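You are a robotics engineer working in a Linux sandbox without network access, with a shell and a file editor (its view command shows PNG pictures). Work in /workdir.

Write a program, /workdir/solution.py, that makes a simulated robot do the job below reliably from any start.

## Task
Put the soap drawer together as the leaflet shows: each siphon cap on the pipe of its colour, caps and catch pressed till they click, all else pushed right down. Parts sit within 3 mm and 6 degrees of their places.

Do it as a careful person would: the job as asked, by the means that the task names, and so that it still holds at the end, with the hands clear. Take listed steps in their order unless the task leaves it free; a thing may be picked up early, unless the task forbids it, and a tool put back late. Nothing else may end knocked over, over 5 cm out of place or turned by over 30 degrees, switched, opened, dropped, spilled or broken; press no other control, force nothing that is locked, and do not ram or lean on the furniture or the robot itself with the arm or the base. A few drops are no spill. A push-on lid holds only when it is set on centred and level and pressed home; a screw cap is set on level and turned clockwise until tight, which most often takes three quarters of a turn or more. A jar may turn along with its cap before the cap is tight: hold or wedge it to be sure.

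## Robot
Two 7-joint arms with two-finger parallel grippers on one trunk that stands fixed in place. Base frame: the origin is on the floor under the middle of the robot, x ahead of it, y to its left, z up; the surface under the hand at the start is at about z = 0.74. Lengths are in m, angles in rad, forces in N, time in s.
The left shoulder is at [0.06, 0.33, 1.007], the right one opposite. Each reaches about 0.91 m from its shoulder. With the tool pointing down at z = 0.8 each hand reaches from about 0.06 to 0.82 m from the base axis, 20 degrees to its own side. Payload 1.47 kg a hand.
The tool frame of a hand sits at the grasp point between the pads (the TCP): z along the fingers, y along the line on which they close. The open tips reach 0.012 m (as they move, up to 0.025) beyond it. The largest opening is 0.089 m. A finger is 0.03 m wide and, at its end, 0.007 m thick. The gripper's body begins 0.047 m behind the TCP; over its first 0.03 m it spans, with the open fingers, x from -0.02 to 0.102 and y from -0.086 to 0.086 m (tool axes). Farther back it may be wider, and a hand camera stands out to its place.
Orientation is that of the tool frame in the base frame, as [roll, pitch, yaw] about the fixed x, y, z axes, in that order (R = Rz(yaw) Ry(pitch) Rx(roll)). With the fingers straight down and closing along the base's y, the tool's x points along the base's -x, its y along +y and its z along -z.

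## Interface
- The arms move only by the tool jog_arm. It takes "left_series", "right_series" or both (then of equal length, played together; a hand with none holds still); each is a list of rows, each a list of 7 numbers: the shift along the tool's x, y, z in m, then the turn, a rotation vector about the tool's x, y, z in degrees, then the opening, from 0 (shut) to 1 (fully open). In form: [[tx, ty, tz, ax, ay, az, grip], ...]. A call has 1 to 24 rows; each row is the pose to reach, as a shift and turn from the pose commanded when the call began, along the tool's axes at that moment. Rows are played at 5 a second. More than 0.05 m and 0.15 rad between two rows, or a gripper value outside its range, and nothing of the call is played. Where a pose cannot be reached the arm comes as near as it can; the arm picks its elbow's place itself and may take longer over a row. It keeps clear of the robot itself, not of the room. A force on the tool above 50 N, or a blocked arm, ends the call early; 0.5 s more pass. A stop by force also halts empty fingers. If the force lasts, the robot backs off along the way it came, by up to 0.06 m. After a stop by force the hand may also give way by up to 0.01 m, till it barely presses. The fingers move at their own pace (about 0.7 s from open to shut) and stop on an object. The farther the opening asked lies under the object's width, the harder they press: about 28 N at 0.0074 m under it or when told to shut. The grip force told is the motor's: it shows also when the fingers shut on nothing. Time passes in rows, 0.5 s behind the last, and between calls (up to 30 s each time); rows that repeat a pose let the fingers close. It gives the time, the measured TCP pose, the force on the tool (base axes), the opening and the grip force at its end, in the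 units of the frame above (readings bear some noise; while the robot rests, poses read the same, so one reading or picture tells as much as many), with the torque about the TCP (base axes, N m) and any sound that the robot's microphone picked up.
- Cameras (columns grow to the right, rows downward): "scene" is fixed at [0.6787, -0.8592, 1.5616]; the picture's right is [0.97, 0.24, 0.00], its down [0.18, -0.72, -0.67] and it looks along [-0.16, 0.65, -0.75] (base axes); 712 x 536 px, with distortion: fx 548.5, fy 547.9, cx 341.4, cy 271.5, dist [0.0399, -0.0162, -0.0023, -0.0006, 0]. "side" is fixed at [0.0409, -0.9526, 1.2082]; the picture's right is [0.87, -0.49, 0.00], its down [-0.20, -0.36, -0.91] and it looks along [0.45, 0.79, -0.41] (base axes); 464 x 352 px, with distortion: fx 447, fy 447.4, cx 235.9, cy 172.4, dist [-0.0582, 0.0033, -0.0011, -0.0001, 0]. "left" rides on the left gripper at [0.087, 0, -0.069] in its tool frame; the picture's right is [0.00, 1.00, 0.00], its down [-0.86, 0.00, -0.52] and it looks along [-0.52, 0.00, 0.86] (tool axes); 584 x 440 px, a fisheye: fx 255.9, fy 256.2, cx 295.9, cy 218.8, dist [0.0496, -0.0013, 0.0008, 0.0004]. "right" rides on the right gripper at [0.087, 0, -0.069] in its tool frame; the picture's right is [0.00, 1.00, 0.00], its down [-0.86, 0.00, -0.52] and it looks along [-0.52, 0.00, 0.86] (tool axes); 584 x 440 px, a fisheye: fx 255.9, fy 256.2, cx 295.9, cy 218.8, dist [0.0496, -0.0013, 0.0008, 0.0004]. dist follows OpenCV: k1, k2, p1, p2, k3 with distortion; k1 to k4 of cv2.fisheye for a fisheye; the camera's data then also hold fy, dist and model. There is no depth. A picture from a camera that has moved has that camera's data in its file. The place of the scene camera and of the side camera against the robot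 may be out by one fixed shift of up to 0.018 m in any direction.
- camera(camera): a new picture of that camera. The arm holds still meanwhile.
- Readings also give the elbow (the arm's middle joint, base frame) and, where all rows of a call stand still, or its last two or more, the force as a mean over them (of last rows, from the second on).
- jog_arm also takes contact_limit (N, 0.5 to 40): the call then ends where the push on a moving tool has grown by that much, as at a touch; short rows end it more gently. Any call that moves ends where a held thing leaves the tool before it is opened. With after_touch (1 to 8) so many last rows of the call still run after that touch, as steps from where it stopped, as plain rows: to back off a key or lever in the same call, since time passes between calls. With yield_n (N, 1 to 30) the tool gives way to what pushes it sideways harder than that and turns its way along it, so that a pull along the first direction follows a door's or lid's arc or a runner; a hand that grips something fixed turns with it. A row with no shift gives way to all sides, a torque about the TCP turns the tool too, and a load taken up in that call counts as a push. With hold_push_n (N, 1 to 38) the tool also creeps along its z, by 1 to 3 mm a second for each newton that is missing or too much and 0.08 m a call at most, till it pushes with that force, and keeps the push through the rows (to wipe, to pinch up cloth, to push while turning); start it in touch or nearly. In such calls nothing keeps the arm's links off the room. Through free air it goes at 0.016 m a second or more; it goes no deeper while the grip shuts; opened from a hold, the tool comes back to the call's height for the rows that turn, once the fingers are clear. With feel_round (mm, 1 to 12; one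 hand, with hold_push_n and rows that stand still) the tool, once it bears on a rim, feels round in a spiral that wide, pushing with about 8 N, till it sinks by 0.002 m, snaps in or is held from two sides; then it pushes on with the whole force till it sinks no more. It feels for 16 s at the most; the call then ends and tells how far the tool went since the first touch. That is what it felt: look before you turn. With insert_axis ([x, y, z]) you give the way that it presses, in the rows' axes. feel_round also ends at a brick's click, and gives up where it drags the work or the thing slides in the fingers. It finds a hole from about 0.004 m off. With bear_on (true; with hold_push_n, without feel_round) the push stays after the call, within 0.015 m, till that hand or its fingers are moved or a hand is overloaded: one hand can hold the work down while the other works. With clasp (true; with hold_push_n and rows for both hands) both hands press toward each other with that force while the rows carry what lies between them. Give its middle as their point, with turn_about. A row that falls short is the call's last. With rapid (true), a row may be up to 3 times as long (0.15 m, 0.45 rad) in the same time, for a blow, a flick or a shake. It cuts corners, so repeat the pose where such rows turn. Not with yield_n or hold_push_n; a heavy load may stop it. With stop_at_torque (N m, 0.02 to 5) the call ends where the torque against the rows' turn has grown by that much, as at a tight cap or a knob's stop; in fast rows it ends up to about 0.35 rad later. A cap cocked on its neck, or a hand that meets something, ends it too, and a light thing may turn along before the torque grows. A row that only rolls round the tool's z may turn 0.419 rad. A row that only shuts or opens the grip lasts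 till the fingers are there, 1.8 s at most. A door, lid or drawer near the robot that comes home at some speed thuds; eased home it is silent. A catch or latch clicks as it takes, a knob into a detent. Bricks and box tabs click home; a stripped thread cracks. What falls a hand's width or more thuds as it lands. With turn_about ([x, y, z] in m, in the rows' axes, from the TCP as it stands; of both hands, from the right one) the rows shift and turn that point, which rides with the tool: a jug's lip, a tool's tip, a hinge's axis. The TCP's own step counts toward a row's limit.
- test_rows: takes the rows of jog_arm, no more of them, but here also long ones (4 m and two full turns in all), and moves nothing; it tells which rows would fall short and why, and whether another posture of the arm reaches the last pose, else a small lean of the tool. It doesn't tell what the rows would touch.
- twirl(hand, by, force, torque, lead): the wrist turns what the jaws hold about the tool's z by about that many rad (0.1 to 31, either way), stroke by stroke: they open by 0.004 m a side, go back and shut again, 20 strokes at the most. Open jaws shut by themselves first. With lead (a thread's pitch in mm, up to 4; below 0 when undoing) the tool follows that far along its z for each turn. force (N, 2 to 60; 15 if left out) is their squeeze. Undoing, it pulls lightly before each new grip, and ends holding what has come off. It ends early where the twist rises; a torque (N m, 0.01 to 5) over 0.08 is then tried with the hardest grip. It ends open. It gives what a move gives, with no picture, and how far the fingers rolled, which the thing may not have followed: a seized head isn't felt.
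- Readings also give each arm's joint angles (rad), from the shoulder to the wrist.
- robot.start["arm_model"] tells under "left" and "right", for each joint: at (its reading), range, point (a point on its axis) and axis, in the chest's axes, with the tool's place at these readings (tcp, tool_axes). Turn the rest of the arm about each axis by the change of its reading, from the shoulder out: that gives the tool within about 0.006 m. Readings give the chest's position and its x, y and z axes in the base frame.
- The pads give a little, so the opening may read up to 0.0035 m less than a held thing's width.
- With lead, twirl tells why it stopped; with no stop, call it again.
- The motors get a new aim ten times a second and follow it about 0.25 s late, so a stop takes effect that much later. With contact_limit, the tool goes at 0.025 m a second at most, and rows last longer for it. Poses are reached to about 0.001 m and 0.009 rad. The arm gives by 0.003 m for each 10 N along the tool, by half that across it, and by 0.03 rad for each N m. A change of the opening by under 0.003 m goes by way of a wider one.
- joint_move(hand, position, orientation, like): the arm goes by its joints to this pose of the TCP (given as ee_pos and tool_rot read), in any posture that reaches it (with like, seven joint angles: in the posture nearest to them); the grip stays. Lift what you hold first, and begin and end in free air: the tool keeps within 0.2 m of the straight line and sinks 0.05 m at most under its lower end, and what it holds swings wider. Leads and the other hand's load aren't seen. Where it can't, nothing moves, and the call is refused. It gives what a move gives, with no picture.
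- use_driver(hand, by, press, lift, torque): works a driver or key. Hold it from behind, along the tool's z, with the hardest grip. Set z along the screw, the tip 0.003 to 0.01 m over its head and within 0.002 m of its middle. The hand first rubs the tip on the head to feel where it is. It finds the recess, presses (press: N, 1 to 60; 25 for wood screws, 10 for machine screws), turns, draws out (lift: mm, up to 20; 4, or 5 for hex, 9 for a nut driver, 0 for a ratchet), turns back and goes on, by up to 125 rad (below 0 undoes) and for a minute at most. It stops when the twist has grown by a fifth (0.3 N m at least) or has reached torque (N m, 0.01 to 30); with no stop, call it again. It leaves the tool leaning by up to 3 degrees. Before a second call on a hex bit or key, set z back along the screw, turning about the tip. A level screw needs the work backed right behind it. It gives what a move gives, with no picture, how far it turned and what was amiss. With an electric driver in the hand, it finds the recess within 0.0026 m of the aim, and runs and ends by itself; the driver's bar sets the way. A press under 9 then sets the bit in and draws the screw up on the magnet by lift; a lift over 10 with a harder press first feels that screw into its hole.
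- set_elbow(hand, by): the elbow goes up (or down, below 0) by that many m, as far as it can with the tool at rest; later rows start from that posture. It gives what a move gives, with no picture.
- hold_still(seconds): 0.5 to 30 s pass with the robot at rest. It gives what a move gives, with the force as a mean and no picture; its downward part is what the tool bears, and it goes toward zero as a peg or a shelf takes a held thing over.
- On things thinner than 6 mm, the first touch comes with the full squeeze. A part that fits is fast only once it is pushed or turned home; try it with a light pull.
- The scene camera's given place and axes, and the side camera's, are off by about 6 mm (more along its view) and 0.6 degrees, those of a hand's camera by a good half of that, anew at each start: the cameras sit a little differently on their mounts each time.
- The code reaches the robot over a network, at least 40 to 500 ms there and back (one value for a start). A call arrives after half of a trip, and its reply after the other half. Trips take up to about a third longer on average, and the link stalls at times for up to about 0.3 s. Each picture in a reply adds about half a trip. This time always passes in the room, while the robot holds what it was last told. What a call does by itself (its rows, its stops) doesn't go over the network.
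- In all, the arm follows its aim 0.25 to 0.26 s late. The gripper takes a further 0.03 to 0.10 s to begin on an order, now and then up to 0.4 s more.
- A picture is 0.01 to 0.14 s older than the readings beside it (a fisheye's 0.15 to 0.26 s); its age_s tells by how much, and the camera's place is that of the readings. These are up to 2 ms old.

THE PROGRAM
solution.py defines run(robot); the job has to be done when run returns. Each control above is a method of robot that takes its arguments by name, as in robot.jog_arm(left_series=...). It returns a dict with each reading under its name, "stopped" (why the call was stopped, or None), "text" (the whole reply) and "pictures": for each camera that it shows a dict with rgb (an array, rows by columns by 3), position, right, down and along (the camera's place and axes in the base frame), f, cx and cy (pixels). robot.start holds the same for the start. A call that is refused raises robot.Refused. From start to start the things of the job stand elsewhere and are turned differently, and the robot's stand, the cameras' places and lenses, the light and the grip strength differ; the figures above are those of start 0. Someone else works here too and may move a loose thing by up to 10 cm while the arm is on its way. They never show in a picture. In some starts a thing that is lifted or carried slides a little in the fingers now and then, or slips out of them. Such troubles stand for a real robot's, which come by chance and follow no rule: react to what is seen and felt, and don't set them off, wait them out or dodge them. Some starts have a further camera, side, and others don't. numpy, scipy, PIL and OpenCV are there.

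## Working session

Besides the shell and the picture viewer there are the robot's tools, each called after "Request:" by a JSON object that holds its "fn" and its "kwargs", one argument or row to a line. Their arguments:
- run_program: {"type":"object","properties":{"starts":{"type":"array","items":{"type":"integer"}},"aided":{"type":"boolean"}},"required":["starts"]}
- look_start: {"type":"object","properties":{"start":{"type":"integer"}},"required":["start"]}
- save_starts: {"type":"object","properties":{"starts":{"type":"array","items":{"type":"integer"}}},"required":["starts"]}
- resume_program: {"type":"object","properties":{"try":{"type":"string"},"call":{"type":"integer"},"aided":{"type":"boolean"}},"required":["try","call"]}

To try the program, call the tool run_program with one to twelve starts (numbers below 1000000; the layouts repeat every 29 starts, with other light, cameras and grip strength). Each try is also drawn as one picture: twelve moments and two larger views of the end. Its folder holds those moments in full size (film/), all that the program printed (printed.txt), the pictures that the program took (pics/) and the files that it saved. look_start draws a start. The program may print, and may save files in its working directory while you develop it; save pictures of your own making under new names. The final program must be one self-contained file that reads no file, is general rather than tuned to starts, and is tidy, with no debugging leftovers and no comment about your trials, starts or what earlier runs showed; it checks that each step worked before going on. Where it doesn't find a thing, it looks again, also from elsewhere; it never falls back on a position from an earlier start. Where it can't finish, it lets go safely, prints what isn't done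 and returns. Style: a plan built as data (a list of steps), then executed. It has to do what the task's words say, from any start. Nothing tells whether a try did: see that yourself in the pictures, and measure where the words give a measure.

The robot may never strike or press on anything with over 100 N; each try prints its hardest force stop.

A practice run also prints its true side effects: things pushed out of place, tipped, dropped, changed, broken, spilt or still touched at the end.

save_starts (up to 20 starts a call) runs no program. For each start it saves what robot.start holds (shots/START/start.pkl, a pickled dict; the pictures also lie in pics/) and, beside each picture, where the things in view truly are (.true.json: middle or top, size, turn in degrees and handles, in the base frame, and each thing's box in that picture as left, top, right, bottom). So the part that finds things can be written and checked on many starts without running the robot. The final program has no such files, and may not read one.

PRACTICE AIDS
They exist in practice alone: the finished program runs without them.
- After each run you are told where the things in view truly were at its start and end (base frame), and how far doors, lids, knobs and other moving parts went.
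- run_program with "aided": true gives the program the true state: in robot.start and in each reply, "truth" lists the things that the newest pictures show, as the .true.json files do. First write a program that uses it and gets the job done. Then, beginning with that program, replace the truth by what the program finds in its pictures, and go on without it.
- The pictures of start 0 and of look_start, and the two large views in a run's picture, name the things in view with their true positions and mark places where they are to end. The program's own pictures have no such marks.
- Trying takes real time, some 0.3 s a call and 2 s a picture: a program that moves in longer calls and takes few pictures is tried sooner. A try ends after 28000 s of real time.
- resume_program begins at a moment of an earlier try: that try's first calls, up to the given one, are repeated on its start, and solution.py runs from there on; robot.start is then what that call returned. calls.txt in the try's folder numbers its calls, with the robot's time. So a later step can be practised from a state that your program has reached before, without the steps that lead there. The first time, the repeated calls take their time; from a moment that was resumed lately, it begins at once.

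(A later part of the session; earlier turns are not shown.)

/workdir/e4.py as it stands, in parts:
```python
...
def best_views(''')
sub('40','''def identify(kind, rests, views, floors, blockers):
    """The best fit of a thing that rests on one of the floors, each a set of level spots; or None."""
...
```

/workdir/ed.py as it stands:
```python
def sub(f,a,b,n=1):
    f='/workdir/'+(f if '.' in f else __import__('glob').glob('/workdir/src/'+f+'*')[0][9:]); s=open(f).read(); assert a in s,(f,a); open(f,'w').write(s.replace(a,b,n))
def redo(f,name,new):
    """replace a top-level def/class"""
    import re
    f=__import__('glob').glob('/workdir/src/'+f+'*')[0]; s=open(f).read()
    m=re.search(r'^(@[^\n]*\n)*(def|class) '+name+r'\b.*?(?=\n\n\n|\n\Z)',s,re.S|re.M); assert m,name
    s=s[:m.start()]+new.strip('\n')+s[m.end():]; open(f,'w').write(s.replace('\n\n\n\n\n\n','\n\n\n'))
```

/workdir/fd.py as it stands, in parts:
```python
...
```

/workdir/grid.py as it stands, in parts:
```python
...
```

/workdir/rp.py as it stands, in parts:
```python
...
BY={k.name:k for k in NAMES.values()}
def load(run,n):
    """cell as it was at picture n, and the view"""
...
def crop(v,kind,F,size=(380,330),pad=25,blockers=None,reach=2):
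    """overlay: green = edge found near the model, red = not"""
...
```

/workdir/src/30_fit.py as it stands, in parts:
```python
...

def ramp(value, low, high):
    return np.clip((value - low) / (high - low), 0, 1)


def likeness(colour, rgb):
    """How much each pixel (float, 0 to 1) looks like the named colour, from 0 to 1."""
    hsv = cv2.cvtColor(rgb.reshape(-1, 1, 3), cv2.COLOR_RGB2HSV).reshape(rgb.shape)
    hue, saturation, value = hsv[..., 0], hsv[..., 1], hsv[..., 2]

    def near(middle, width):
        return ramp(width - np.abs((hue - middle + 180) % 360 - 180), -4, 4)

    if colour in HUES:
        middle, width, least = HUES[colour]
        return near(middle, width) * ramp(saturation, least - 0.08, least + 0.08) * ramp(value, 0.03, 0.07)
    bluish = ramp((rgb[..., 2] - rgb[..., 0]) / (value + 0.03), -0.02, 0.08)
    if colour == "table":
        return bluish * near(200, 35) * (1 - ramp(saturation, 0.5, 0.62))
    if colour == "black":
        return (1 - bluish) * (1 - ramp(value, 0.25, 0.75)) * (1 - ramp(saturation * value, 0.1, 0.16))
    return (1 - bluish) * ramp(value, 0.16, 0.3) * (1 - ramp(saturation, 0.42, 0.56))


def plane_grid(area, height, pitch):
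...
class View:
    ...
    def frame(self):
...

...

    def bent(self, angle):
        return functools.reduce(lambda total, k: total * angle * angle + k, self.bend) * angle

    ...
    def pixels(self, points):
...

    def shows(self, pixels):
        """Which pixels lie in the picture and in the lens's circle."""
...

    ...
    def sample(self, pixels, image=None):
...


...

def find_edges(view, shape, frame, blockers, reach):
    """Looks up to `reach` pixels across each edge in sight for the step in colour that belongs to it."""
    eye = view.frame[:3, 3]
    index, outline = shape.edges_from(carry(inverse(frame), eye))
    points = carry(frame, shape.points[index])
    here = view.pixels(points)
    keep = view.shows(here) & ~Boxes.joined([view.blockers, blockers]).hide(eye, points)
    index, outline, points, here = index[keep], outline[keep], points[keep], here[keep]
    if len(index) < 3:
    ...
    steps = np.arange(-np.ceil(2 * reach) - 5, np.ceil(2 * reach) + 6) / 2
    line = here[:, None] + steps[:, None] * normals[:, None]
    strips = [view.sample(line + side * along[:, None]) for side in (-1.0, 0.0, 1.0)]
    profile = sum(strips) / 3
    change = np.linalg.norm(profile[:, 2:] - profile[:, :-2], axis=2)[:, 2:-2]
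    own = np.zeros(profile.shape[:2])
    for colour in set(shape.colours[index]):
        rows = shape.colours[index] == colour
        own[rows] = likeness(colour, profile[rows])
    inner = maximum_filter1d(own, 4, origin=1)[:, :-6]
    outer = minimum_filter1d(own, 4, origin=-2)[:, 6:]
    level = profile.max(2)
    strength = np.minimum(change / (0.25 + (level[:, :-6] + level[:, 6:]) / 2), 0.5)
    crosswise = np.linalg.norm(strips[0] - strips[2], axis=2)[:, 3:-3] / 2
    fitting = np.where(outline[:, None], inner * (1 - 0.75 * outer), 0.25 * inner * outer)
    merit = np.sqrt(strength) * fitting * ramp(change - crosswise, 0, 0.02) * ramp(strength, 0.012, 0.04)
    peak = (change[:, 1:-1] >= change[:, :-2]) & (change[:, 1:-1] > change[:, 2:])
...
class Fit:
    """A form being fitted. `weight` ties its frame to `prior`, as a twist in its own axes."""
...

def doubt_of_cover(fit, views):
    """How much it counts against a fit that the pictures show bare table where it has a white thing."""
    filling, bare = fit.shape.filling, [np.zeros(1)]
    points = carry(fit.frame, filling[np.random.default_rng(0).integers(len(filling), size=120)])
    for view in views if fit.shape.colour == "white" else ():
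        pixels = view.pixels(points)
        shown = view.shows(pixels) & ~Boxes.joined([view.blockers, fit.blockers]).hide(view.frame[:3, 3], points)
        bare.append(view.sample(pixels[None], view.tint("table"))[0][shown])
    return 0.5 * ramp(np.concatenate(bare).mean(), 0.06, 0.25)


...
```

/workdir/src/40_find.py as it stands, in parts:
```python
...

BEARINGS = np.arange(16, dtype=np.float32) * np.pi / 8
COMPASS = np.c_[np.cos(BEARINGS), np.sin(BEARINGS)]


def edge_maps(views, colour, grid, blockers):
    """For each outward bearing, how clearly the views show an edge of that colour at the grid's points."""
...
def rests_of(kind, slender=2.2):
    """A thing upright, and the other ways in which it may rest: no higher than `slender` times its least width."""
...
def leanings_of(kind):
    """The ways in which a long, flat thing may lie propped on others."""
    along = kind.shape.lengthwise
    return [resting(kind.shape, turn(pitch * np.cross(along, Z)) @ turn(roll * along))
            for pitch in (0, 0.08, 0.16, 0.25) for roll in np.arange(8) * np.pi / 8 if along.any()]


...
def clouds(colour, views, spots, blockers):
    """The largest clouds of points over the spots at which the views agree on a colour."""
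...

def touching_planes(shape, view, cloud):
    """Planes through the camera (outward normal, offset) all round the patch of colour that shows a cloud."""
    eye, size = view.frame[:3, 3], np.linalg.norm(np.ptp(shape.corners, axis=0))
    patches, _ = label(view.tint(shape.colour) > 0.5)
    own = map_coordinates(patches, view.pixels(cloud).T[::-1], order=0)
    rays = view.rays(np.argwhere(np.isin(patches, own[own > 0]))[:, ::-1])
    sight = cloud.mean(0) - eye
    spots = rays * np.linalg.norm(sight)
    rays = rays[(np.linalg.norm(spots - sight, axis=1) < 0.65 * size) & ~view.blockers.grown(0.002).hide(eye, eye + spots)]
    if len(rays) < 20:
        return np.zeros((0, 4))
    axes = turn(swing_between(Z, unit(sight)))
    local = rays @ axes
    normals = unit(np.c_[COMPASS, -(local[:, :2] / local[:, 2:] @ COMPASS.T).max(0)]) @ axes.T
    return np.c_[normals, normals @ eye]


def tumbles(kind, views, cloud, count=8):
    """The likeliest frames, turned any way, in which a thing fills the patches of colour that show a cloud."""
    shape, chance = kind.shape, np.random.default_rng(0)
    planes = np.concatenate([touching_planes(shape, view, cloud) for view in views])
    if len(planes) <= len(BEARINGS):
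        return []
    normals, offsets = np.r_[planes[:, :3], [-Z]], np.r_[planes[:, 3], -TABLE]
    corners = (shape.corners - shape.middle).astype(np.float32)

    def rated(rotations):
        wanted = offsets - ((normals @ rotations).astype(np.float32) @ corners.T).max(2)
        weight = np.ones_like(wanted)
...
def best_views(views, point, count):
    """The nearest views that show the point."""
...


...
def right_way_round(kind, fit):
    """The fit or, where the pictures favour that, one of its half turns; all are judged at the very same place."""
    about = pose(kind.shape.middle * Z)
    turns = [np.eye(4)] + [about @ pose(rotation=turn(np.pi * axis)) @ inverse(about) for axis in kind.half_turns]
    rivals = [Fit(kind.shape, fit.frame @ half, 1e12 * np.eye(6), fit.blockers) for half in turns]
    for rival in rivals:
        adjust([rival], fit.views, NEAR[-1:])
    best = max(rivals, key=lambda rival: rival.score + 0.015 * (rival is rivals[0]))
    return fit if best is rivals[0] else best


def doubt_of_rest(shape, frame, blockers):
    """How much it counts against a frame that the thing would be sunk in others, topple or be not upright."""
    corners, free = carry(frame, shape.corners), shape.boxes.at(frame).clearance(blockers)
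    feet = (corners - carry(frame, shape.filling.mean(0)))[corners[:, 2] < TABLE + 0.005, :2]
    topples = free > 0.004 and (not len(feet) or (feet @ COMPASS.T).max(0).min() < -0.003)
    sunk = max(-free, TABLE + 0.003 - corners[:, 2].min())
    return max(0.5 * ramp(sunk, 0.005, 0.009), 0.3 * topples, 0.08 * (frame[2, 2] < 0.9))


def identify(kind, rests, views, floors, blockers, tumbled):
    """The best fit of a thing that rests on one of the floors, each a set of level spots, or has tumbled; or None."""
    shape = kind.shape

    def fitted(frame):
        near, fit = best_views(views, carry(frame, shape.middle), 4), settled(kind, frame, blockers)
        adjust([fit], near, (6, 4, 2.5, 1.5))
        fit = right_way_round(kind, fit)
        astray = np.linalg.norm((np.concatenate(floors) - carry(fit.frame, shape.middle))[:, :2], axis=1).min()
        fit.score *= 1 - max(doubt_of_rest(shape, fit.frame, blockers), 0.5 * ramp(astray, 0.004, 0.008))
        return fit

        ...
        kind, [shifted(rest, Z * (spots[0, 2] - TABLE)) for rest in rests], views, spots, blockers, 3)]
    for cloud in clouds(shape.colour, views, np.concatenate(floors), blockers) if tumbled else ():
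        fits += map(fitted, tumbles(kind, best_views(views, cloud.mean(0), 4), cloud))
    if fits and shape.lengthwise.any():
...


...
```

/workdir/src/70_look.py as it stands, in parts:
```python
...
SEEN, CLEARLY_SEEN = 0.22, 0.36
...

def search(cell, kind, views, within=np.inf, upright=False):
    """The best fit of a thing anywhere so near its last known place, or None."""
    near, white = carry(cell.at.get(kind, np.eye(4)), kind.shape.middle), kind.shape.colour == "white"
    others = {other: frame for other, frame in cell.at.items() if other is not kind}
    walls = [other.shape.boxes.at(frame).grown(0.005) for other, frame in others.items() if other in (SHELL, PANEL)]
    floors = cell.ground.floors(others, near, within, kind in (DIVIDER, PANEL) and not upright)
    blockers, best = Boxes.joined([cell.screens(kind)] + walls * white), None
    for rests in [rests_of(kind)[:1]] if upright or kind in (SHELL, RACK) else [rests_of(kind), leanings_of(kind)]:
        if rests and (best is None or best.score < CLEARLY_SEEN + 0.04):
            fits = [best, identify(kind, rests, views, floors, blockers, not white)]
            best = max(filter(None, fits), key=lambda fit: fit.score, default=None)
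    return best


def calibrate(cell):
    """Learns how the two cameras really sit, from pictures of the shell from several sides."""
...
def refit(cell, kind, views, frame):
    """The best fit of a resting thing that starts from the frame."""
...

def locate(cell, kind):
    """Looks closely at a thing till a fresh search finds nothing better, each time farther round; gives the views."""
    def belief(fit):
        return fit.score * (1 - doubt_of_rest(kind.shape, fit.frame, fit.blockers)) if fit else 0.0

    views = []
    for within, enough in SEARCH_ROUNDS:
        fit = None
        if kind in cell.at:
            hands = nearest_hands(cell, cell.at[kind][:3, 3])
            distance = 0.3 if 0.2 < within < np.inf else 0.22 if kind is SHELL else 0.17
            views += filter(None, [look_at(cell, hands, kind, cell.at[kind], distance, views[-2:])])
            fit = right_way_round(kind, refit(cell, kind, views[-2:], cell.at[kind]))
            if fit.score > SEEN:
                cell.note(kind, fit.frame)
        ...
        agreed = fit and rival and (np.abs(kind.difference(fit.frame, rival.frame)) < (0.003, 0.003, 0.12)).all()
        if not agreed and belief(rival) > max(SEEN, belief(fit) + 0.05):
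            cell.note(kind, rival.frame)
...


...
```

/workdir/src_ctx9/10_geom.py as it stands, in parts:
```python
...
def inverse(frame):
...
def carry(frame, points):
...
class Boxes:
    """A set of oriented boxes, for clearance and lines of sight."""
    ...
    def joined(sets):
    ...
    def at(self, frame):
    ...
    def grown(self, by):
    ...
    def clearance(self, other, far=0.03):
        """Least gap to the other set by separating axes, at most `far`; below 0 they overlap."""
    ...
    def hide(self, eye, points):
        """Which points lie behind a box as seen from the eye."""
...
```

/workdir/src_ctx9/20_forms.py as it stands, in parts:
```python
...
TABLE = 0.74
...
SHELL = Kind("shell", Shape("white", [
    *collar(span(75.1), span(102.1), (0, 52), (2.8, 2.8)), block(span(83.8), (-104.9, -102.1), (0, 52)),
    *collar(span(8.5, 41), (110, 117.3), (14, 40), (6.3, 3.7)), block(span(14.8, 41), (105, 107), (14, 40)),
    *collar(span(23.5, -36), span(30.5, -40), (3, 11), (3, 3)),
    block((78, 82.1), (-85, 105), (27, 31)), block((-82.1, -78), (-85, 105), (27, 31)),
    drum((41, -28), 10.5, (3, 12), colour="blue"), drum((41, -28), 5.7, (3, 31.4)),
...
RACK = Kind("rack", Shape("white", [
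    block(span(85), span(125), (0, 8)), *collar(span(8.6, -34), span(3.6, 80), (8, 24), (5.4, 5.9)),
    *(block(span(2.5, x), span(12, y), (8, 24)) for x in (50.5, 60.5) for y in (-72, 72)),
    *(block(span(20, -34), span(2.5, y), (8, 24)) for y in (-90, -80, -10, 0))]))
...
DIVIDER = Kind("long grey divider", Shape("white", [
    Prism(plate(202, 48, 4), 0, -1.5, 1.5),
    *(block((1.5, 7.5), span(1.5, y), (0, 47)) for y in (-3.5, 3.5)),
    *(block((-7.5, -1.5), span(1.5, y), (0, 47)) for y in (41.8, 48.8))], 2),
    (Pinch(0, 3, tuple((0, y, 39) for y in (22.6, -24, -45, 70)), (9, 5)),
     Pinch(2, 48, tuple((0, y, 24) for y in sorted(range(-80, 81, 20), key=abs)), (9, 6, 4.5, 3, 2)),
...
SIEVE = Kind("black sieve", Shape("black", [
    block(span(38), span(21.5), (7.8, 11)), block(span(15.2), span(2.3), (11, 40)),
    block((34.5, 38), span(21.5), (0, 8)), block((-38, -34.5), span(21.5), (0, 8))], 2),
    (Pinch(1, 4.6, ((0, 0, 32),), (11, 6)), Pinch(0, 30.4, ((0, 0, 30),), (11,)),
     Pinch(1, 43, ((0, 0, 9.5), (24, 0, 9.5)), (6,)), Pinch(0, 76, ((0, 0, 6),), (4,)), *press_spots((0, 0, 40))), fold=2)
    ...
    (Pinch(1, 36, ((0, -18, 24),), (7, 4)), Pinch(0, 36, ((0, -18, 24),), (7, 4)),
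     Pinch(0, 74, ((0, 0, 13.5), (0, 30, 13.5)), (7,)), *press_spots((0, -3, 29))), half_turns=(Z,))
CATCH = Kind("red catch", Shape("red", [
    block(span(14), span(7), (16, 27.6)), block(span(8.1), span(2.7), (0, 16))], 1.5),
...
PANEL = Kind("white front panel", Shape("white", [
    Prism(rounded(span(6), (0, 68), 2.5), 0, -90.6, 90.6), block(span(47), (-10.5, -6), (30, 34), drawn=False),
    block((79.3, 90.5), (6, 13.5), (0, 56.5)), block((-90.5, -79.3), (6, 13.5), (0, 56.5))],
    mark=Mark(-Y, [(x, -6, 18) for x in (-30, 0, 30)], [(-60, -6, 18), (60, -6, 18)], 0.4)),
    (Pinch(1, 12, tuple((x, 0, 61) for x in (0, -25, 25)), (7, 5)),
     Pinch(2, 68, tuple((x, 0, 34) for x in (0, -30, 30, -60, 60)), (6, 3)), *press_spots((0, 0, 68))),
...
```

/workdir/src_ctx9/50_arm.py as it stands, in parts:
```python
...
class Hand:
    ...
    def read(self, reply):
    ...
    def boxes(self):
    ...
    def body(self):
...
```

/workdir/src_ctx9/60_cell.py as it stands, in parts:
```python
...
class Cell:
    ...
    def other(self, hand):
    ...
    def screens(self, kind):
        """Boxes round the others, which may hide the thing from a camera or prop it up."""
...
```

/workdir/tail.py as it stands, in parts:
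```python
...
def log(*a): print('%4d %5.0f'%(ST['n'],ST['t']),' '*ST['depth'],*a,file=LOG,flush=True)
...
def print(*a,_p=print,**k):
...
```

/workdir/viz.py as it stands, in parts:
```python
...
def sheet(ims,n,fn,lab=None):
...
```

View /workdir/v/a.png

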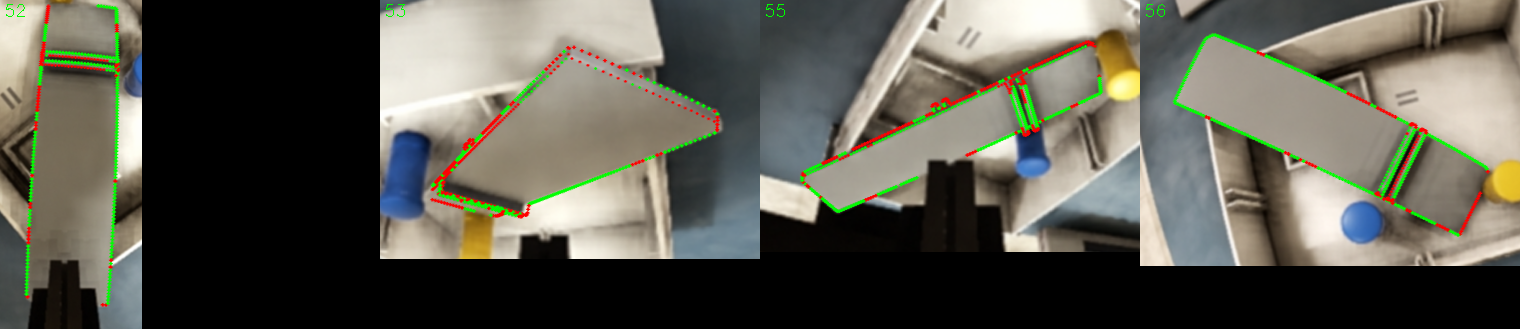

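```bash
cd /workdir; cat t5.py par.sh dev.py | head -70; cat > t6.py <<'E'
"""search after each recorded drop: first two pictures"""
exec(open('/workdir/rp.py').read())
import re,time
def cases():
    out=[]
    for d in sorted(glob.glob('runs/01[1249]_*')+glob.glob('runs/02[3-9]_*')+glob.glob('runs/0[3-9]?_*')):
        run=d.split('/')[1]; kind=None
        try: L=open(d+'/log.txt').read().split('\n')
        except: continue
        for l in L:
            m=re.search(r'PRINT.*?: the (.*) slipped',l)
            if m: kind=m.group(1); ns=[]
            m=kind and re.search(r'refit '+kind+r' ((?:[lr]\d+,?)+)',l)
            if m:
                ns=sorted(set(ns)|{int(x[1:]) for x in m.group(1).split(',')})
                if len(ns)>=2: out.append((run,kind,ns[:2])); kind=None
            if kind and (' seize ' in l or 'DONE' in l): kind=None
    return out
if __name__=='__main__':
    C=cases(); a=sys.argv[1:]
    sel=[c for i,c in enumerate(C) if (i%2==int(a[0]) if a[0] in '01' else True) and all(any(w in c[0]+c[1] for w in q.split('|')) for q in a[1:])]
    for run,name,ns in sel:
        kind=BY[name]; views=[load(run,n)[1] for n in ns]; c,_=load(run,ns[0]); t=c.truth.get(kind) or load(run,ns[1])[0].truth.get(kind)
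        if not t: print(run,name,ns,'no truth'); continue
        t0=time.time(); f=search(c,kind,views,0.14); r=f and max(f,refit(c,kind,views,f.frame),key=lambda f:f.score)
        e=r and np.round(1000*(carry(r.frame,kind.shape.middle)-t['centre'])); tl=r and np.degrees(np.arccos(r.frame[2,2].clip(-1,1)))
        ok=bool(r) and np.linalg.norm(e)<5.5 and abs(tl-t.get('tilt',0))<12
        print('ok ' if ok else 'BAD',run[-8:],name,ns,r and '%.2f %.2f'%(f.score,r.score),e,r and round(tl),t.get('tilt',0),'in' if (np.abs(carry(inverse(c.at[SHELL]),np.array(t['centre']))[:2])<(0.078,0.105)).all() else '','%.0fs'%(time.time()-t0),'far%.0f'%(1000*np.linalg.norm((carry(c.at[kind],kind.shape.middle)-t['centre'])[:2])),flush=True)
E
(OMP_NUM_THREADS=1 python t6.py 0 > /tmp/a0 2>&1 & OMP_NUM_THREADS=1 python t6.py 1 > /tmp/a1 2>&1; wait); cat /tmp/a0 /tmp/a1 | sort > /tmp/t6_before; cat /tmp/t6_before
```

```text
# replay take_stock's searches on all dumped runs
exec(open('/workdir/rp.py').read())
def stock(run):
    L=[load(run,n) for n in range(1,18)]; c=L[16][0]; V=[v for _,v in L[:8]]; T={}
    for cc,_ in L[:16]: T.update(cc.truth)
    for (cc,v) in L[:8]: v.lens=c.hands[v.tag[0]=='r'].lens
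    c.all=dict(c.at); c.at={SHELL:c.at[SHELL]}; return c,V,T
if __name__=='__main__':
  for run in sys.argv[1:]:
    c,V,T=stock(run); out=[]; t0=time.time()
    for kind in (RACK, PANEL, BLUE_CAP, YELLOW_CAP, SIEVE, CUP, COVER, CATCH, ORANGE, GREEN, DIVIDER):
        t1=time.time(); fit=search(c,kind,V,upright=kind not in (CATCH, DIVIDER))
        if fit is None: out.append(kind.name+' NONE'); continue
        c.note(kind,fit.frame); e=np.linalg.norm(carry(fit.frame,kind.shape.middle)-T[kind]['centre'])*1000 if kind in T else -1
        if e>5 or fit.score<0.3 or kind.shape.colour=='white': out.append('%s %.2f e%.0f'%(kind.name.split()[-1],fit.score,e))
    print(run,'%.0fs(%.0f)'%(time.time()-t0,time.time()-t1),' | '.join(out),'tilt %.0f/%s'%(np.degrees(np.arccos(fit.frame[2,2])),T[DIVIDER].get('tilt')),flush=True)
#!/bin/bash
# par.sh script args... : two processes
s=$1; shift; a=(); b=(); i=0; for x in "$@"; do if ((i%2)); then b+=($x); else a+=($x); fi; ((i++)); done
export OMP_NUM_THREADS=1 OPENBLAS_NUM_THREADS=1
python $s "${a[@]}" > /tmp/pa.txt 2>&1 & python $s "${b[@]}" > /tmp/pb.txt 2>&1; wait; cat /tmp/pa.txt /tmp/pb.txt | cut -c1-260
import glob, pickle, json, time
for _f in sorted(glob.glob('/workdir/src/[0-9]*.py')): exec(compile(open(_f).read(),_f,'exec'))
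from viz import sheet, project, plane, facing
from grid import gridded
np.set_printoptions(precision=3,suppress=True,linewidth=170)
CAMT=pose([0.087,0,-0.069],np.c_[[0,1,0],[-0.8559,0,-0.5171],[-0.5171,0,0.8559]])
def corrected(p,v):
    q=dict(p); F=v.frame; q.update(position=F[:3,3],right=F[:3,0],down=F[:3,1],along=F[:3,2]); return q
def overlay(v,items,scale=3,pad=15,size=None,dots=True):
    pts=np.concatenate([v.pixels(carry(f,s.corners)) for s,f in items[:1]])
    lo=np.maximum(pts.min(0)-pad,0).astype(int); hi=np.minimum(pts.max(0)+pad,v.rgb.shape[1::-1]).astype(int)
    if (hi-lo).min()<4: return np.zeros((10,10,3),np.uint8)
    if size: scale=min(size[0]/(hi-lo)[0],size[1]/(hi-lo)[1])
    M=np.array([[scale,0,-lo[0]*scale],[0,scale,-lo[1]*scale]],float)
    im=cv2.warpAffine((v.rgb*255).astype(np.uint8),M,tuple(((hi-lo)*scale).astype(int).tolist()),flags=cv2.INTER_CUBIC)
    for s,f in items:
        eye=v.frame[:3,3]; idx,o=s.edges_from(carry(inverse(f),eye)); P=carry(f,s.points[idx]); h=v.blockers.hide(eye,P)
        for u,oo,hh in zip((v.pixels(P)-lo)*scale,o,h):
            if not hh: cv2.circle(im,(int(u[0]*16),int(u[1]*16)),14,(0,255,0) if oo else (255,0,255),-1,cv2.LINE_AA,4)
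    return im
def paramfit(make,p0,free,fits,views,which=0,its=4,reach=2):
    """offline: fit dimensions; make(dict)->Shape. Uses faces' displacement."""
    p=dict(p0)
    for it in range(its):
        sh=make(p); 
        for f in [fits[which]]: f.shape=sh
        sets=[e for k,e in adjust(fits,views,(reach,)) if k==which]; F=fits[which].frame
        # displacement of edge points per parameter
        def owner(s):
            A=np.array([e[0] for q in s.prisms if q.drawn for e in q.edges]); B=np.array([e[1] for q in s.prisms if q.drawn for e in q.edges]); return A,B
        A,B=owner(sh); d=B-A; t=(((sh.points[:,None]-A)*d).sum(2)/(d*d).sum(1)).clip(0,1)
        j=np.linalg.norm(A+t[...,None]*d-sh.points[:,None],axis=2).argmin(1); t=t[np.arange(len(j)),j][:,None]
        D=[]
        for k in free:
            q=dict(p); q[k]+=0.01; A2,B2=owner(make(q)); D.append(((A2[j]*(1-t)+B2[j]*t)-sh.points)/0.01)
        H=np.eye(len(free)+6)*0.3; H[:6,:6]=fits[which].weight; g=np.zeros(len(H))
        for e in sets:
            r,J,_=misfit(e,F); J=np.c_[J,np.stack([(J[:,:3]*x[e.index]).sum(1) for x in D],1)]; w=e.trust/(1+(r/0.7)**2)**2
            H+=J.T@(J*w[:,None]); g+=J.T@(r*w)
        s=-np.linalg.solve(H,g); fits[which].frame=F@twist(s[:6])
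        for k,x in zip(free,s[6:]): p[k]+=x
    sd=np.sqrt(np.diag(np.linalg.inv(H)))[6:]
    print(' '.join(f'{k}={p[k]:.2f}({x:.2f})' for k,x in zip(free,sd))); fits[which].shape=make(p)
    return p
def flat(F,sz=1e-5,st=1e-5): return leeway(F,np.eye(3),[.1,.1,sz],[st,st,1])
def openhand(p):
    G=pose(p['position'],np.c_[p['right'],p['down'],p['along']])@inverse(CAMT)
    return Boxes.spanning(np.array([[[-20,20],[s*41,s*64],[-35,16]] for s in (1,-1)]+[[[-30,40],[-90,90],[-150,-30]]])/1000).at(G)
BAD _start95 orange divider [47, 48] 0.49 0.55 [-1. -0. -1.] 111 66 in 1s far72
BAD start127 green gate [56, 57] None None None 0  0s far275
BAD start177 orange divider [55, 56] 0.07 0.11 [  -6. -127.   23.] 0 90  1s far236
BAD start203 long grey divider [40, 41] 0.31 0.47 [ 54. 139.  -7.] 91 0 in 39s far3
BAD start203 white front panel [122, 123] 0.41 0.66 [ 0. -1. -2.] 80 98  7s far30
BAD start205 black sieve [77, 78] 0.45 0.59 [-82. 104.   3.] 90 0  3s far2
BAD start219 long grey divider [52, 53] 0.40 0.44 [99. 33. 45.] 28 93 in 24s far37
BAD start221 black sieve [86, 87] 0.19 0.37 [-76. 223.  24.] 81 0  2s far176
BAD start221 black sieve [96, 97] 0.27 0.33 [-9. -2. 13.] 178 124 in 3s far11
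BAD start222 red catch [118, 119] 0.21 0.22 [13.  6.  0.] 90 90  1s far80
ok  start127 black sieve [67, 68] 0.50 0.57 [-2.  0. -0.] 0 0  2s far80
ok  start127 purple cup [86, 87] 0.39 0.60 [ 1. -2. -1.] 2 0 in 1s far23
ok  start157 orange divider [76, 77] 0.67 0.76 [0. 1. 2.] 0 0  1s far6
ok  start166 red catch [103, 104] 0.39 0.45 [ 1.  1. -2.] 88 90 in 1s far80
ok  start177 purple cup [88, 89] 0.45 0.66 [-1. -1. -0.] 0 0  1s far109
ok  start178 green gate [57, 58] 0.63 0.66 [ 0. -5. -0.] 1 0 in 1s far1
ok  start198 purple cup [59, 60] 0.55 0.73 [-0. -0. -0.] 0 0  1s far55
ok  start200 orange divider [45, 46] 0.71 0.78 [ 1.  1. -0.] 0 0  1s far1
ok  start203 black sieve [81, 82] 0.40 0.43 [-1. -0. -0.] 0 0  1s far14
ok  start203 green gate [53, 54] 0.62 0.73 [ 1. -0. -1.] 90 90 in 1s far35
ok  start203 purple cup [92, 93] 0.59 0.61 [ 1. -2. -0.] 0 0  2s far1
ok  start205 blue cap [21, 22] 0.48 0.57 [ 0. -0. -0.] 0 0  1s far1
ok  start205 green gate [71, 72] 0.61 0.61 [-0.  3.  1.] 0 0 in 1s far1
ok  start205 orange divider [60, 61] 0.72 0.78 [ 1. -0. -1.] 1 0  1s far1
ok  start205 purple cup [90, 91] 0.52 0.70 [-0.  1. -0.] 0 0  1s far5
ok  start205 red catch [114, 115] 0.45 0.51 [ 0. -1. -1.] 177 180  2s far49
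ok  start208 green gate [91, 92] 0.69 0.71 [ 0. -0.  0.] 0 0  1s far2
ok  start208 long grey divider [40, 41] 0.63 0.77 [-1. -0. -0.] 86 90  4s far129
ok  start208 orange divider [58, 59] 0.58 0.67 [ 0. -1. -2.] 92 93  1s far69
ok  start208 orange divider [67, 68] 0.64 0.78 [-0. -0.  1.] 81 81 in 1s far79
ok  start208 orange divider [75, 76] 0.59 0.76 [-1.  1.  0.] 90 90  1s far27
ok  start208 purple cup [109, 110] 0.49 0.55 [-0.  1. -0.] 0 0  1s far2
ok  start208 purple cup [113, 114] 0.76 0.76 [ 1. -1. -0.] 0 0  1s far116
ok  start208 red catch [136, 137] 0.48 0.56 [-1. -0. -2.] 175 180 in 1s far117
ok  start208 teal cover [125, 126] 0.53 0.68 [0. 1. 0.] 0 0  2s far2
ok  start208 white front panel [156, 157] 0.62 0.73 [ 0.  0. -0.] 0 0  2s far1
ok  start208 yellow cap [28, 29] 0.43 0.52 [-1.  0.  0.] 86 88  1s far17
ok  start209 long grey divider [40, 41] 0.39 0.47 [ 0.  0. -0.] 91 90 in 24s far11
ok  start209 orange divider [59, 60] 0.75 0.80 [ 1.  1. -0.] 1 0  1s far0
ok  start209 purple cup [90, 91] 0.48 0.62 [-0.  0. -0.] 0 0  1s far7
ok  start209 red catch [108, 109] 0.62 0.66 [-0.  0. -1.] 4 0  1s far1
ok  start209 white front panel [121, 122] 0.51 0.65 [ 1. -1. -0.] 0 0  2s far4
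ok  start211 black sieve [69, 70] 0.48 0.52 [-1. -1. -0.] 0 0  2s far7
ok  start211 blue cap [21, 22] 0.52 0.53 [-0.  0. -0.] 0 0  1s far1
ok  start211 green gate [58, 59] 0.63 0.70 [1. 1. 0.] 0 0  1s far2
ok  start211 teal cover [87, 88] 0.52 0.59 [-2. -1.  0.] 0 0  2s far3
ok  start211 white front panel [105, 106] 0.44 0.64 [ 0. -1. -0.] 0 0  2s far7
ok  start219 blue cap [26, 27] 0.43 0.60 [ 1. -1. -0.] 0 0  1s far1
ok  start219 green gate [160, 161] 0.69 0.83 [0. 0. 1.] 90 90  1s far25
ok  start219 orange divider [141, 142] 0.43 0.47 [-1.  0. -0.] 90 90  1s far81
ok  start219 purple cup [203, 204] 0.38 0.60 [0. 1. 1.] 18 16 in 1s far29
ok  start219 purple cup [217, 218] 0.66 0.68 [ 0. -1. -0.] 0 0  1s far13
ok  start219 yellow cap [37, 38] 0.42 0.61 [ 1. -0. -0.] 0 0  1s far0
ok  start221 blue cap [21, 22] 0.45 0.62 [-1.  1. -0.] 86 88  1s far15
ok  start221 green gate [61, 62] 0.64 0.75 [ 1. -0.  0.] 0 0  1s far0
ok  start221 green gate [65, 66] 0.65 0.72 [ 0. -1.  0.] 0 0  1s far13
ok  start221 green gate [74, 75] 0.80 0.83 [-1. -3. -1.] 1 0 in 1s far5
ok  start221 yellow cap [36, 37] 0.56 0.56 [-0.  0. -0.] 0 0  1s far3
ok  start222 black sieve [84, 85] 0.55 0.59 [-0.  1.  0.] 0 0  1s far0
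ok  start222 blue cap [21, 22] 0.58 0.59 [ 0. -0. -1.] 1 0 in 1s far2
ok  start222 green gate [63, 64] 0.69 0.86 [1. 0. 0.] 90 90  1s far32
ok  start222 orange divider [52, 53] 0.74 0.78 [-0. -1. -1.] 3 2  1s far2
ok  start222 purple cup [95, 96] 0.53 0.64 [-1.  0. -0.] 0 0  2s far0
ok  start222 teal cover [106, 107] 0.56 0.74 [-0.  0.  0.] 0 0  1s far12
ok  start222 white front panel [153, 154] 0.56 0.83 [-0. -2. -0.] 1 2  23s far2
```

```bash
cd /workdir; cat > q19.py <<'E'
exec(open('/workdir/rp.py').read())
def vals(f):
    out=[]
    for v in f.views:
        P=carry(f.frame,SIEVE.shape.filling); px=v.pixels(P); sh=v.shows(px)&~Boxes.joined([v.blockers,f.blockers]).hide(v.frame[:3,3],P)
        if sh.sum()>10: val=v.sample(px[None])[0].max(1)[sh]; out.append('%2.0f/%2.0f/%2.0f m%.2f'%(*np.percentile(val*100,(20,50,85)),(1-ramp(val,0.1,0.3)).mean()))
    return out
ims=[]
for run,ns in (('023_start205',(77,78)),('023_start221',(86,87)),('023_start221',(96,97)),('023_start221',(100,101)),('023_start221',(113,114)),('023_start221',(119,120))):
    views=[load(run,n)[1] for n in ns]; c,_=load(run,ns[0]); t=c.truth.get(SIEVE)
    f=search(c,SIEVE,views,0.14); r=refit(c,SIEVE,views,f.frame); print(run,ns,'%.2f %.2f'%(f.score,r.score),t and np.round(1000*(carry(r.frame,SIEVE.shape.middle)-t['centre'])),vals(r))
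    ims+=[crop(v,SIEVE,r.frame,size=(260,220),blockers=r.blockers) for v in r.views]
sheet(ims,6,'v/a.png',list(range(12)))
E
python q19.py; sed -n 60,135p src/10_geom.py
```

```text
023_start205 (77, 78) 0.45 0.59 [-82. 104.   3.] ['39/45/58 m0.00']
023_start221 (86, 87) 0.19 0.37 [-76. 223.  24.] ['19/22/86 m0.30', '18/26/60 m0.30']
023_start221 (96, 97) 0.27 0.33 [-9. -2. 13.] [' 3/ 6/15 m0.89', ' 4/10/21 m0.83']
023_start221 (100, 101) 0.45 0.60 [ 24. 138.  11.] ['59/77/84 m0.08']
023_start221 (113, 114) 0.27 0.35 [-163.   39.    5.] [' 7/14/31 m0.65', '12/19/36 m0.49']
023_start221 (119, 120) 0.46 0.48 [-158.   39.   10.] ['23/36/49 m0.16', '15/20/35 m0.46']
def wrapped(angle):
    return (angle + np.pi) % (2 * np.pi) - np.pi


def swing_between(one, other):
    """The shortest turn that takes one direction to another."""
    axis = np.cross(one, other)
    return unit(axis + 1e-9 * np.cross(one, X + 0.1 * Y)) * np.arctan2(np.linalg.norm(axis), one @ other)


def roll_between(a, b):
    """The turn about z that is left once a's z has swung onto b's."""
    left = (turn(swing_between(a[:3, 2], b[:3, 2])) @ a[:3, :3]).T @ b[:3, :3]
    return np.arctan2(left[1, 0], left[0, 0])


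def standing(x, y, z, heading):
    return pose((x, y, z), turn(heading * Z))


class Boxes:
    """A set of oriented boxes, for clearance and lines of sight."""

    def __init__(self, middle, axes, half):
        self.middle, self.axes, self.half = middle, axes, half

    @staticmethod
    def spanning(spans):
        spans = np.asarray(spans, float).reshape(-1, 3, 2)
        return Boxes(spans.mean(2), np.tile(np.eye(3), (len(spans), 1, 1)),
                     np.abs(spans[:, :, 1] - spans[:, :, 0]) / 2)

    @staticmethod
    def joined(sets):
        sets = list(sets) or [Boxes.spanning([])]
        return Boxes(*(np.concatenate([getattr(s, key) for s in sets])
                       for key in ("middle", "axes", "half")))

    def at(self, frame):
        return Boxes(carry(frame, self.middle), frame[:3, :3] @ self.axes, self.half)

    def grown(self, by):
        return Boxes(self.middle, self.axes, self.half + by)

    def lowest(self):
        return (self.middle[:, 2] - (np.abs(self.axes[:, 2]) * self.half).sum(1)).min()

    def clearance(self, other, far=0.03):
        """Least gap to the other set by separating axes, at most `far`; below 0 they overlap."""
        apart = other.middle[None] - self.middle[:, None]
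        mine = np.einsum("aij,aj->ai", np.abs(self.axes), self.half)
        theirs = np.einsum("aij,aj->ai", np.abs(other.axes), other.half)
        a, b = np.nonzero((np.abs(apart) < mine[:, None] + theirs[None] + far).all(2))
        if not len(a):
            return far
        u, v = self.axes[a].transpose(0, 2, 1), other.axes[b].transpose(0, 2, 1)
        crossed = np.cross(u[:, :, None], v[:, None]).reshape(-1, 9, 3)
        lines = unit(np.concatenate([u, v, crossed + 1e-7 * u[:, :1]], 1))
        reach = np.abs(lines @ apart[a, b][:, :, None])
        reach -= np.abs(lines @ self.axes[a]) @ self.half[a][:, :, None]
        reach -= np.abs(lines @ other.axes[b]) @ other.half[b][:, :, None]
        return min(far, reach.max(1).min())

    def hide(self, eye, points):
        """Which points lie behind a box as seen from the eye."""
        start = np.einsum("bi,bij->jb", eye - self.middle, self.axes).astype(np.float32)[..., None]
        way = (self.axes.transpose(2, 0, 1) @ (points - eye).T).astype(np.float32) + np.float32(1e-12)
        middle, spread = -start / way, self.half.T.astype(np.float32)[..., None] / np.abs(way)
        enter, leave = (middle - spread).max(0), (middle + spread).min(0)
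        return ((enter < leave) & (enter > 0) & (enter < 1)).any(0)


class Prism:
    """A convex outline drawn out along one axis (given in mm)."""

    def __init__(self, outline, axis, low, high, colour=None, drawn=True):
```

View /workdir/v/a.png

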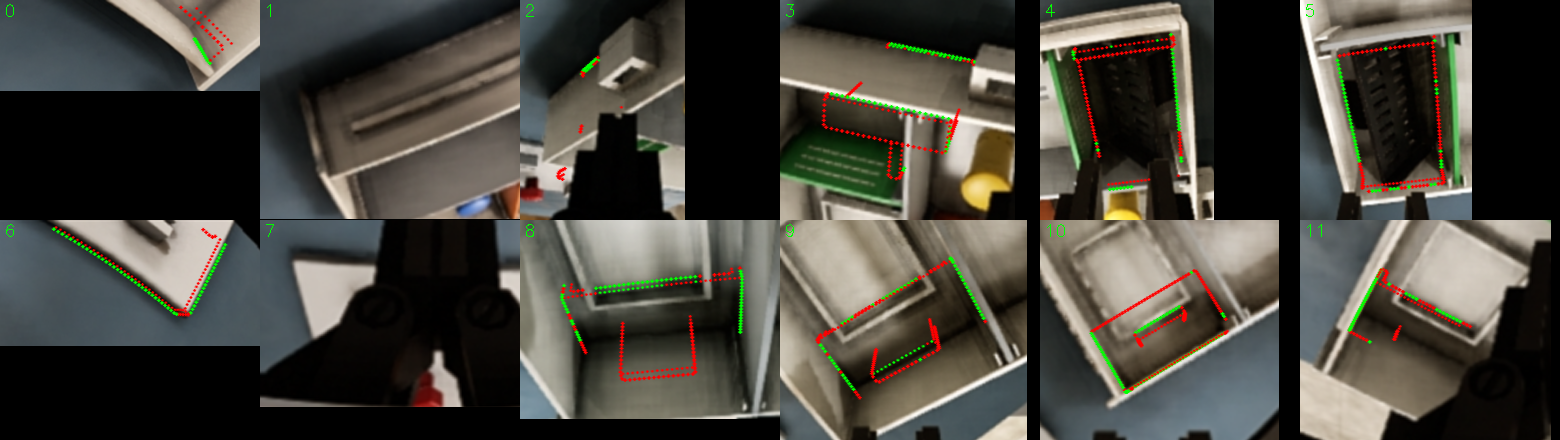

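```bash
cd /workdir; python - <<'E'
from ed import *
sub('40','''BEARINGS = np.arange(16, dtype=np.float32) * np.pi / 8
COMPASS = np.c_[np.cos(BEARINGS), np.sin(BEARINGS)]


''','')
sub('30','''def ramp(value, low, high):''','''BEARINGS = np.arange(16, dtype=np.float32) * np.pi / 8
COMPASS = np.c_[np.cos(BEARINGS), np.sin(BEARINGS)]


def ramp(value, low, high):''')
sub('30','''    if colour == "black":
        return (1 - bluish) * (1 - ramp(value, 0.25, 0.75)) * (1 - ramp(saturation * value, 0.1, 0.16))
''','''    if colour == "black":
        return (1 - bluish) * (1 - ramp(value, 0.25, 0.75)) * (1 - ramp(saturation * value, 0.1, 0.16))
    if colour == "jet black":
        return (1 - bluish) * (1 - ramp(value, 0.1, 0.3)) * (1 - ramp(saturation * value, 0.06, 0.1))
''')
sub('30','''    def bent(self, angle):''','''    def veiled(self, boxes):
        """The same view with whatever lies in or behind the boxes left out."""
        view = copy.copy(self)
        view.blockers = Boxes.joined([self.blockers, boxes])
        return view

    def bent(self, angle):''')
sub('30','''def find_edges(''','''def is_shaded(shape, frame, blockers):
    """Whether a thing is black and walled in: nothing glares on it there, but the shadows round it are dark too."""
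    middle = carry(frame, shape.middle)
    return shape.colour == "black" and blockers.hide(middle, middle + 0.3 * COMPASS @ [X, Y]).all()


def find_edges(''')
sub('30','''likeness(colour, profile[rows])''','''likeness("jet black" if is_shaded(shape, frame, blockers) else colour, profile[rows])''')
redo('30','doubt_of_cover','''
def body_pixels(fit, view, count=120):
    """The pixels at which a view shows some points from all over a form's body."""
    filling = fit.shape.filling
    points = carry(fit.frame, filling[np.random.default_rng(0).integers(len(filling), size=count)])
    pixels = view.pixels(points)
    return pixels[view.shows(pixels) & ~Boxes.joined([view.blockers, fit.blockers]).hide(view.frame[:3, 3], points)]


def doubt_of_cover(fit, views):
    """How much it counts against a fit that a white thing would show bare table, or a black one too little black."""
    def share(colour):
        spots = [(view, body_pixels(fit, view)) for view in views]
        return np.concatenate([[0]] + [view.sample(at[None], view.tint(colour))[0] for view, at in spots if len(at)]).mean()

    if fit.shape.colour == "black":
        return 0.5 * ramp(share("jet black"), *((0.75, 0.5) if is_shaded(fit.shape, fit.frame, fit.blockers) else (0.25, 0.1)))
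    return 0.5 * ramp(share("table"), 0.06, 0.25) if fit.shape.colour == "white" else 0.0
''')
sub('40','Fit(kind.shape, fit.frame @ half','Fit(fit.shape, fit.frame @ half')
redo('40','doubt_of_rest','''
def belief(fit):
    """A fit's score, less where the thing would be mostly hidden, sunk in others, toppling or not upright."""
    shape, frame = fit.shape, fit.frame
    corners, free = carry(frame, shape.corners), shape.boxes.at(frame).clearance(fit.blockers)
    feet = (corners - carry(frame, shape.filling.mean(0)))[corners[:, 2] < TABLE + 0.005, :2]
    topples = free > 0.004 and (not len(feet) or (feet @ COMPASS.T).max(0).min() < -0.003)
    sunk = max(-free, TABLE + 0.003 - corners[:, 2].min())
    shown = max(len(body_pixels(fit, view, 100)) for view in fit.views) / 100
    return fit.score * (1 - max(0.5 * ramp(sunk, 0.005, 0.009), 0.5 * ramp(shown, 0.4, 0.15), 0.3 * topples,
                                0.08 * (frame[2, 2] < 0.9)))
''')
sub('40','''        fit.score *= 1 - max(doubt_of_rest(shape, fit.frame, blockers), 0.5 * ramp(astray, 0.004, 0.008))''','''        fit.score = belief(fit) * (1 - 0.5 * ramp(astray, 0.004, 0.008))''')
sub('40','for pitch in (0, 0.08, 0.16, 0.25) for','for pitch in (0, 0.08, 0.16, 0.25, 0.35) for')
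sub('40','''    for cloud in clouds(shape.colour, views, np.concatenate(floors), blockers) if tumbled else ():
        fits += map(fitted, tumbles(kind, best_views(views, cloud.mean(0), 4), cloud))''','''    colour = "jet black" if shape.colour == "black" else shape.colour
    for cloud in clouds(colour, views, np.concatenate(floors), blockers) if colour != "white" else ():
        fits += map(fitted, tumbles(kind, colour, best_views(views, cloud.mean(0), 4), cloud))''')
sub('40','def identify(kind, rests, views, floors, blockers, tumbled):','def identify(kind, rests, views, floors, blockers):')
sub('40','def tumbles(kind, views, cloud, count=8):','def tumbles(kind, colour, views, cloud, count=8):')
sub('40','touching_planes(shape, view, cloud) for','touching_planes(shape, colour, view, cloud) for')
sub('40','def touching_planes(shape, view, cloud):','def touching_planes(shape, colour, view, cloud):')
sub('40','label(view.tint(shape.colour) > 0.5)','label(view.tint(colour) > 0.5)')
redo('70','search','''
def search(cell, kind, views, within=np.inf, upright=False):
    """The best fit of a thing anywhere so near its last known place, or None."""
    near, best = carry(cell.at.get(kind, np.eye(4)), kind.shape.middle), None
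    others = {other: frame for other, frame in cell.at.items() if other is not kind}
    if kind.shape.colour == "white":
        walls = Boxes.joined(other.shape.boxes.at(others[other]) for other in (SHELL, PANEL) if other in others)
        views = [view.veiled(walls.grown(0.005)) for view in views]
    floors = cell.ground.floors(others, near, within, kind in (DIVIDER, PANEL) and not upright)
    for rests in [rests_of(kind)[:1]] if upright or kind in (SHELL, RACK) else [rests_of(kind), leanings_of(kind)]:
        if rests and (best is None or best.score < CLEARLY_SEEN + 0.04):
            fits = [best, identify(kind, rests, views, floors, cell.screens(kind))]
            best = max(filter(None, fits), key=lambda fit: fit.score, default=None)
    return best
''')
sub('70','''    def belief(fit):
        return fit.score * (1 - doubt_of_rest(kind.shape, fit.frame, fit.blockers)) if fit else 0.0

''','')
sub('70','''        if not agreed and belief(rival) > max(SEEN, belief(fit) + 0.05):''','''        if rival and not agreed and belief(rival) > max(SEEN, belief(fit) + 0.05 if fit else 0):''')
sub('20','''    half_turns=(Z,))
''','''    half_turns=(X, Y, Z))
''')
E
tail -3 src/20_forms.py; grep -n "half_turns" src/20_forms.py
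(OMP_NUM_THREADS=1 python t6.py 0 > /tmp/a0 2>&1 & OMP_NUM_THREADS=1 python t6.py 1 > /tmp/a1 2>&1; wait); cat /tmp/a0 /tmp/a1 | sort > /tmp/t6_after; grep -E "BAD|sieve|grey|panel|Error" /tmp/t6_after
```

```text
    (Pinch(1, 12, tuple((x, 0, 61) for x in (0, -25, 25)), (7, 5)),
     Pinch(2, 68, tuple((x, 0, 34) for x in (0, -30, 30, -60, 60)), (6, 3)), *press_spots((0, 0, 68))),
    half_turns=(X, Y, Z))
40:    half_turns: tuple = ()
70:                fold=2, half_turns=(X,), stands=False)
97:     *press_spots((0, 22, 48), (0, -22, 48))), half_turns=(X, Y, Z), stands=False)
115:     Pinch(0, 74, ((0, 0, 13.5), (0, 30, 13.5)), (7,)), *press_spots((0, -3, 29))), half_turns=(Z,))
127:    half_turns=(X, Y, Z))
BAD _start95 orange divider [47, 48] 0.49 0.55 [-1. -0. -1.] 111 66 in 2s far72
BAD start127 green gate [56, 57] None None None 0  0s far275
BAD start177 orange divider [55, 56] 0.07 0.11 [  -6. -127.   23.] 0 90  1s far236
BAD start203 long grey divider [40, 41] 0.43 0.47 [ 7. -4. -2.] 0 0 in 5s far3
BAD start203 white front panel [122, 123] 0.41 0.66 [ 0. -1. -2.] 80 98  12s far30
BAD start209 long grey divider [40, 41] 0.47 0.54 [  1. -82.   0.] 0 90 in 4s far11
BAD start221 black sieve [86, 87] 0.16 0.23 [-18.  30.  -0.] 180 0  1s far176
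BAD start221 black sieve [96, 97] 0.22 0.35 [-9. -1. 16.] 178 124 in 4s far11
BAD start222 red catch [118, 119] 0.21 0.22 [13.  6.  0.] 90 90  1s far80
ok  start127 black sieve [67, 68] 0.50 0.58 [-2.  0. -0.] 0 0  3s far80
ok  start203 black sieve [81, 82] 0.40 0.43 [-1. -0. -0.] 0 0  2s far14
ok  start205 black sieve [77, 78] 0.42 0.55 [1. 2. 0.] 0 0  2s far2
ok  start208 long grey divider [40, 41] 0.63 0.77 [-1. -0. -0.] 86 90  5s far129
ok  start208 white front panel [156, 157] 0.62 0.73 [ 0.  0. -0.] 0 0  3s far1
ok  start209 white front panel [121, 122] 0.51 0.65 [ 1. -1. -0.] 0 0  2s far4
ok  start211 black sieve [69, 70] 0.48 0.52 [-1. -1. -0.] 0 0  1s far7
ok  start211 white front panel [105, 106] 0.44 0.64 [ 0. -1. -0.] 0 0  3s far7
ok  start219 long grey divider [52, 53] 0.48 0.57 [ 1. -0.  0.] 93 93 in 36s far37
ok  start222 black sieve [84, 85] 0.55 0.59 [-0.  1.  0.] 0 0  2s far0
ok  start222 white front panel [153, 154] 0.83 0.83 [-0. -2. -0.] 1 2  41s far2
```

```bash
cd /workdir; cat > q20.py <<'E'
exec(open('/workdir/rp.py').read())
ims=[];lab=[]
for arg in sys.argv[1:]:
    run,name,ns=arg.split(':'); kind=next(k for k in BY.values() if name in k.name); ns=list(map(int,ns.split(',')))
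    views=[load(run,n)[1] for n in ns]; c,_=load(run,ns[0]); t=c.truth.get(kind) or load(run,ns[1])[0].truth.get(kind)
    f=search(c,kind,views,0.14); r=refit(c,kind,views,f.frame); r2=right_way_round(kind,r)
    print(arg,'%.2f %.2f %.2f belief %.2f'%(f.score,r.score,r2.score,belief(r)),t and (np.round(1000*(carry(r.frame,kind.shape.middle)-t['centre'])),t.get('tilt')),np.degrees(np.arccos(r2.frame[2,2])),'free',kind.shape.boxes.at(f.frame).clearance(f.blockers),[len(body_pixels(f,v,100)) for v in f.views])
    ims+=[crop(v,kind,f.frame,size=(380,300),blockers=r.blockers) for v in f.views]; lab+=ns
sheet(ims,4,'v/a.png',lab)
E
python q20.py 023_start209:grey:40,41 023_start203:grey:40,41 023_start203:panel:122,123 023_start221:sieve:96,97
```

```text
023_start209:grey:40,41 0.47 0.54 0.54 belief 0.52 (array([  1., -82.,   0.]), 90) 0.18840362368204375 free -0.003165243572944581 [39, 46]
023_start203:grey:40,41 0.43 0.47 0.47 belief 0.37 (array([ 7., -4., -2.]), 0) 0.4555277315577284 free -0.004740430070491815 [79, 80]
023_start203:panel:122,123 0.41 0.66 0.71 belief 0.60 (array([ 0., -1., -2.]), 98) 99.64728926246241 free 0.03 [100, 100]
023_start221:sieve:96,97 0.22 0.35 0.35 belief 0.32 (array([-9., -1., 16.]), 124) 178.46202896181967 free -0.00013811101887436106 [98, 89]
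```

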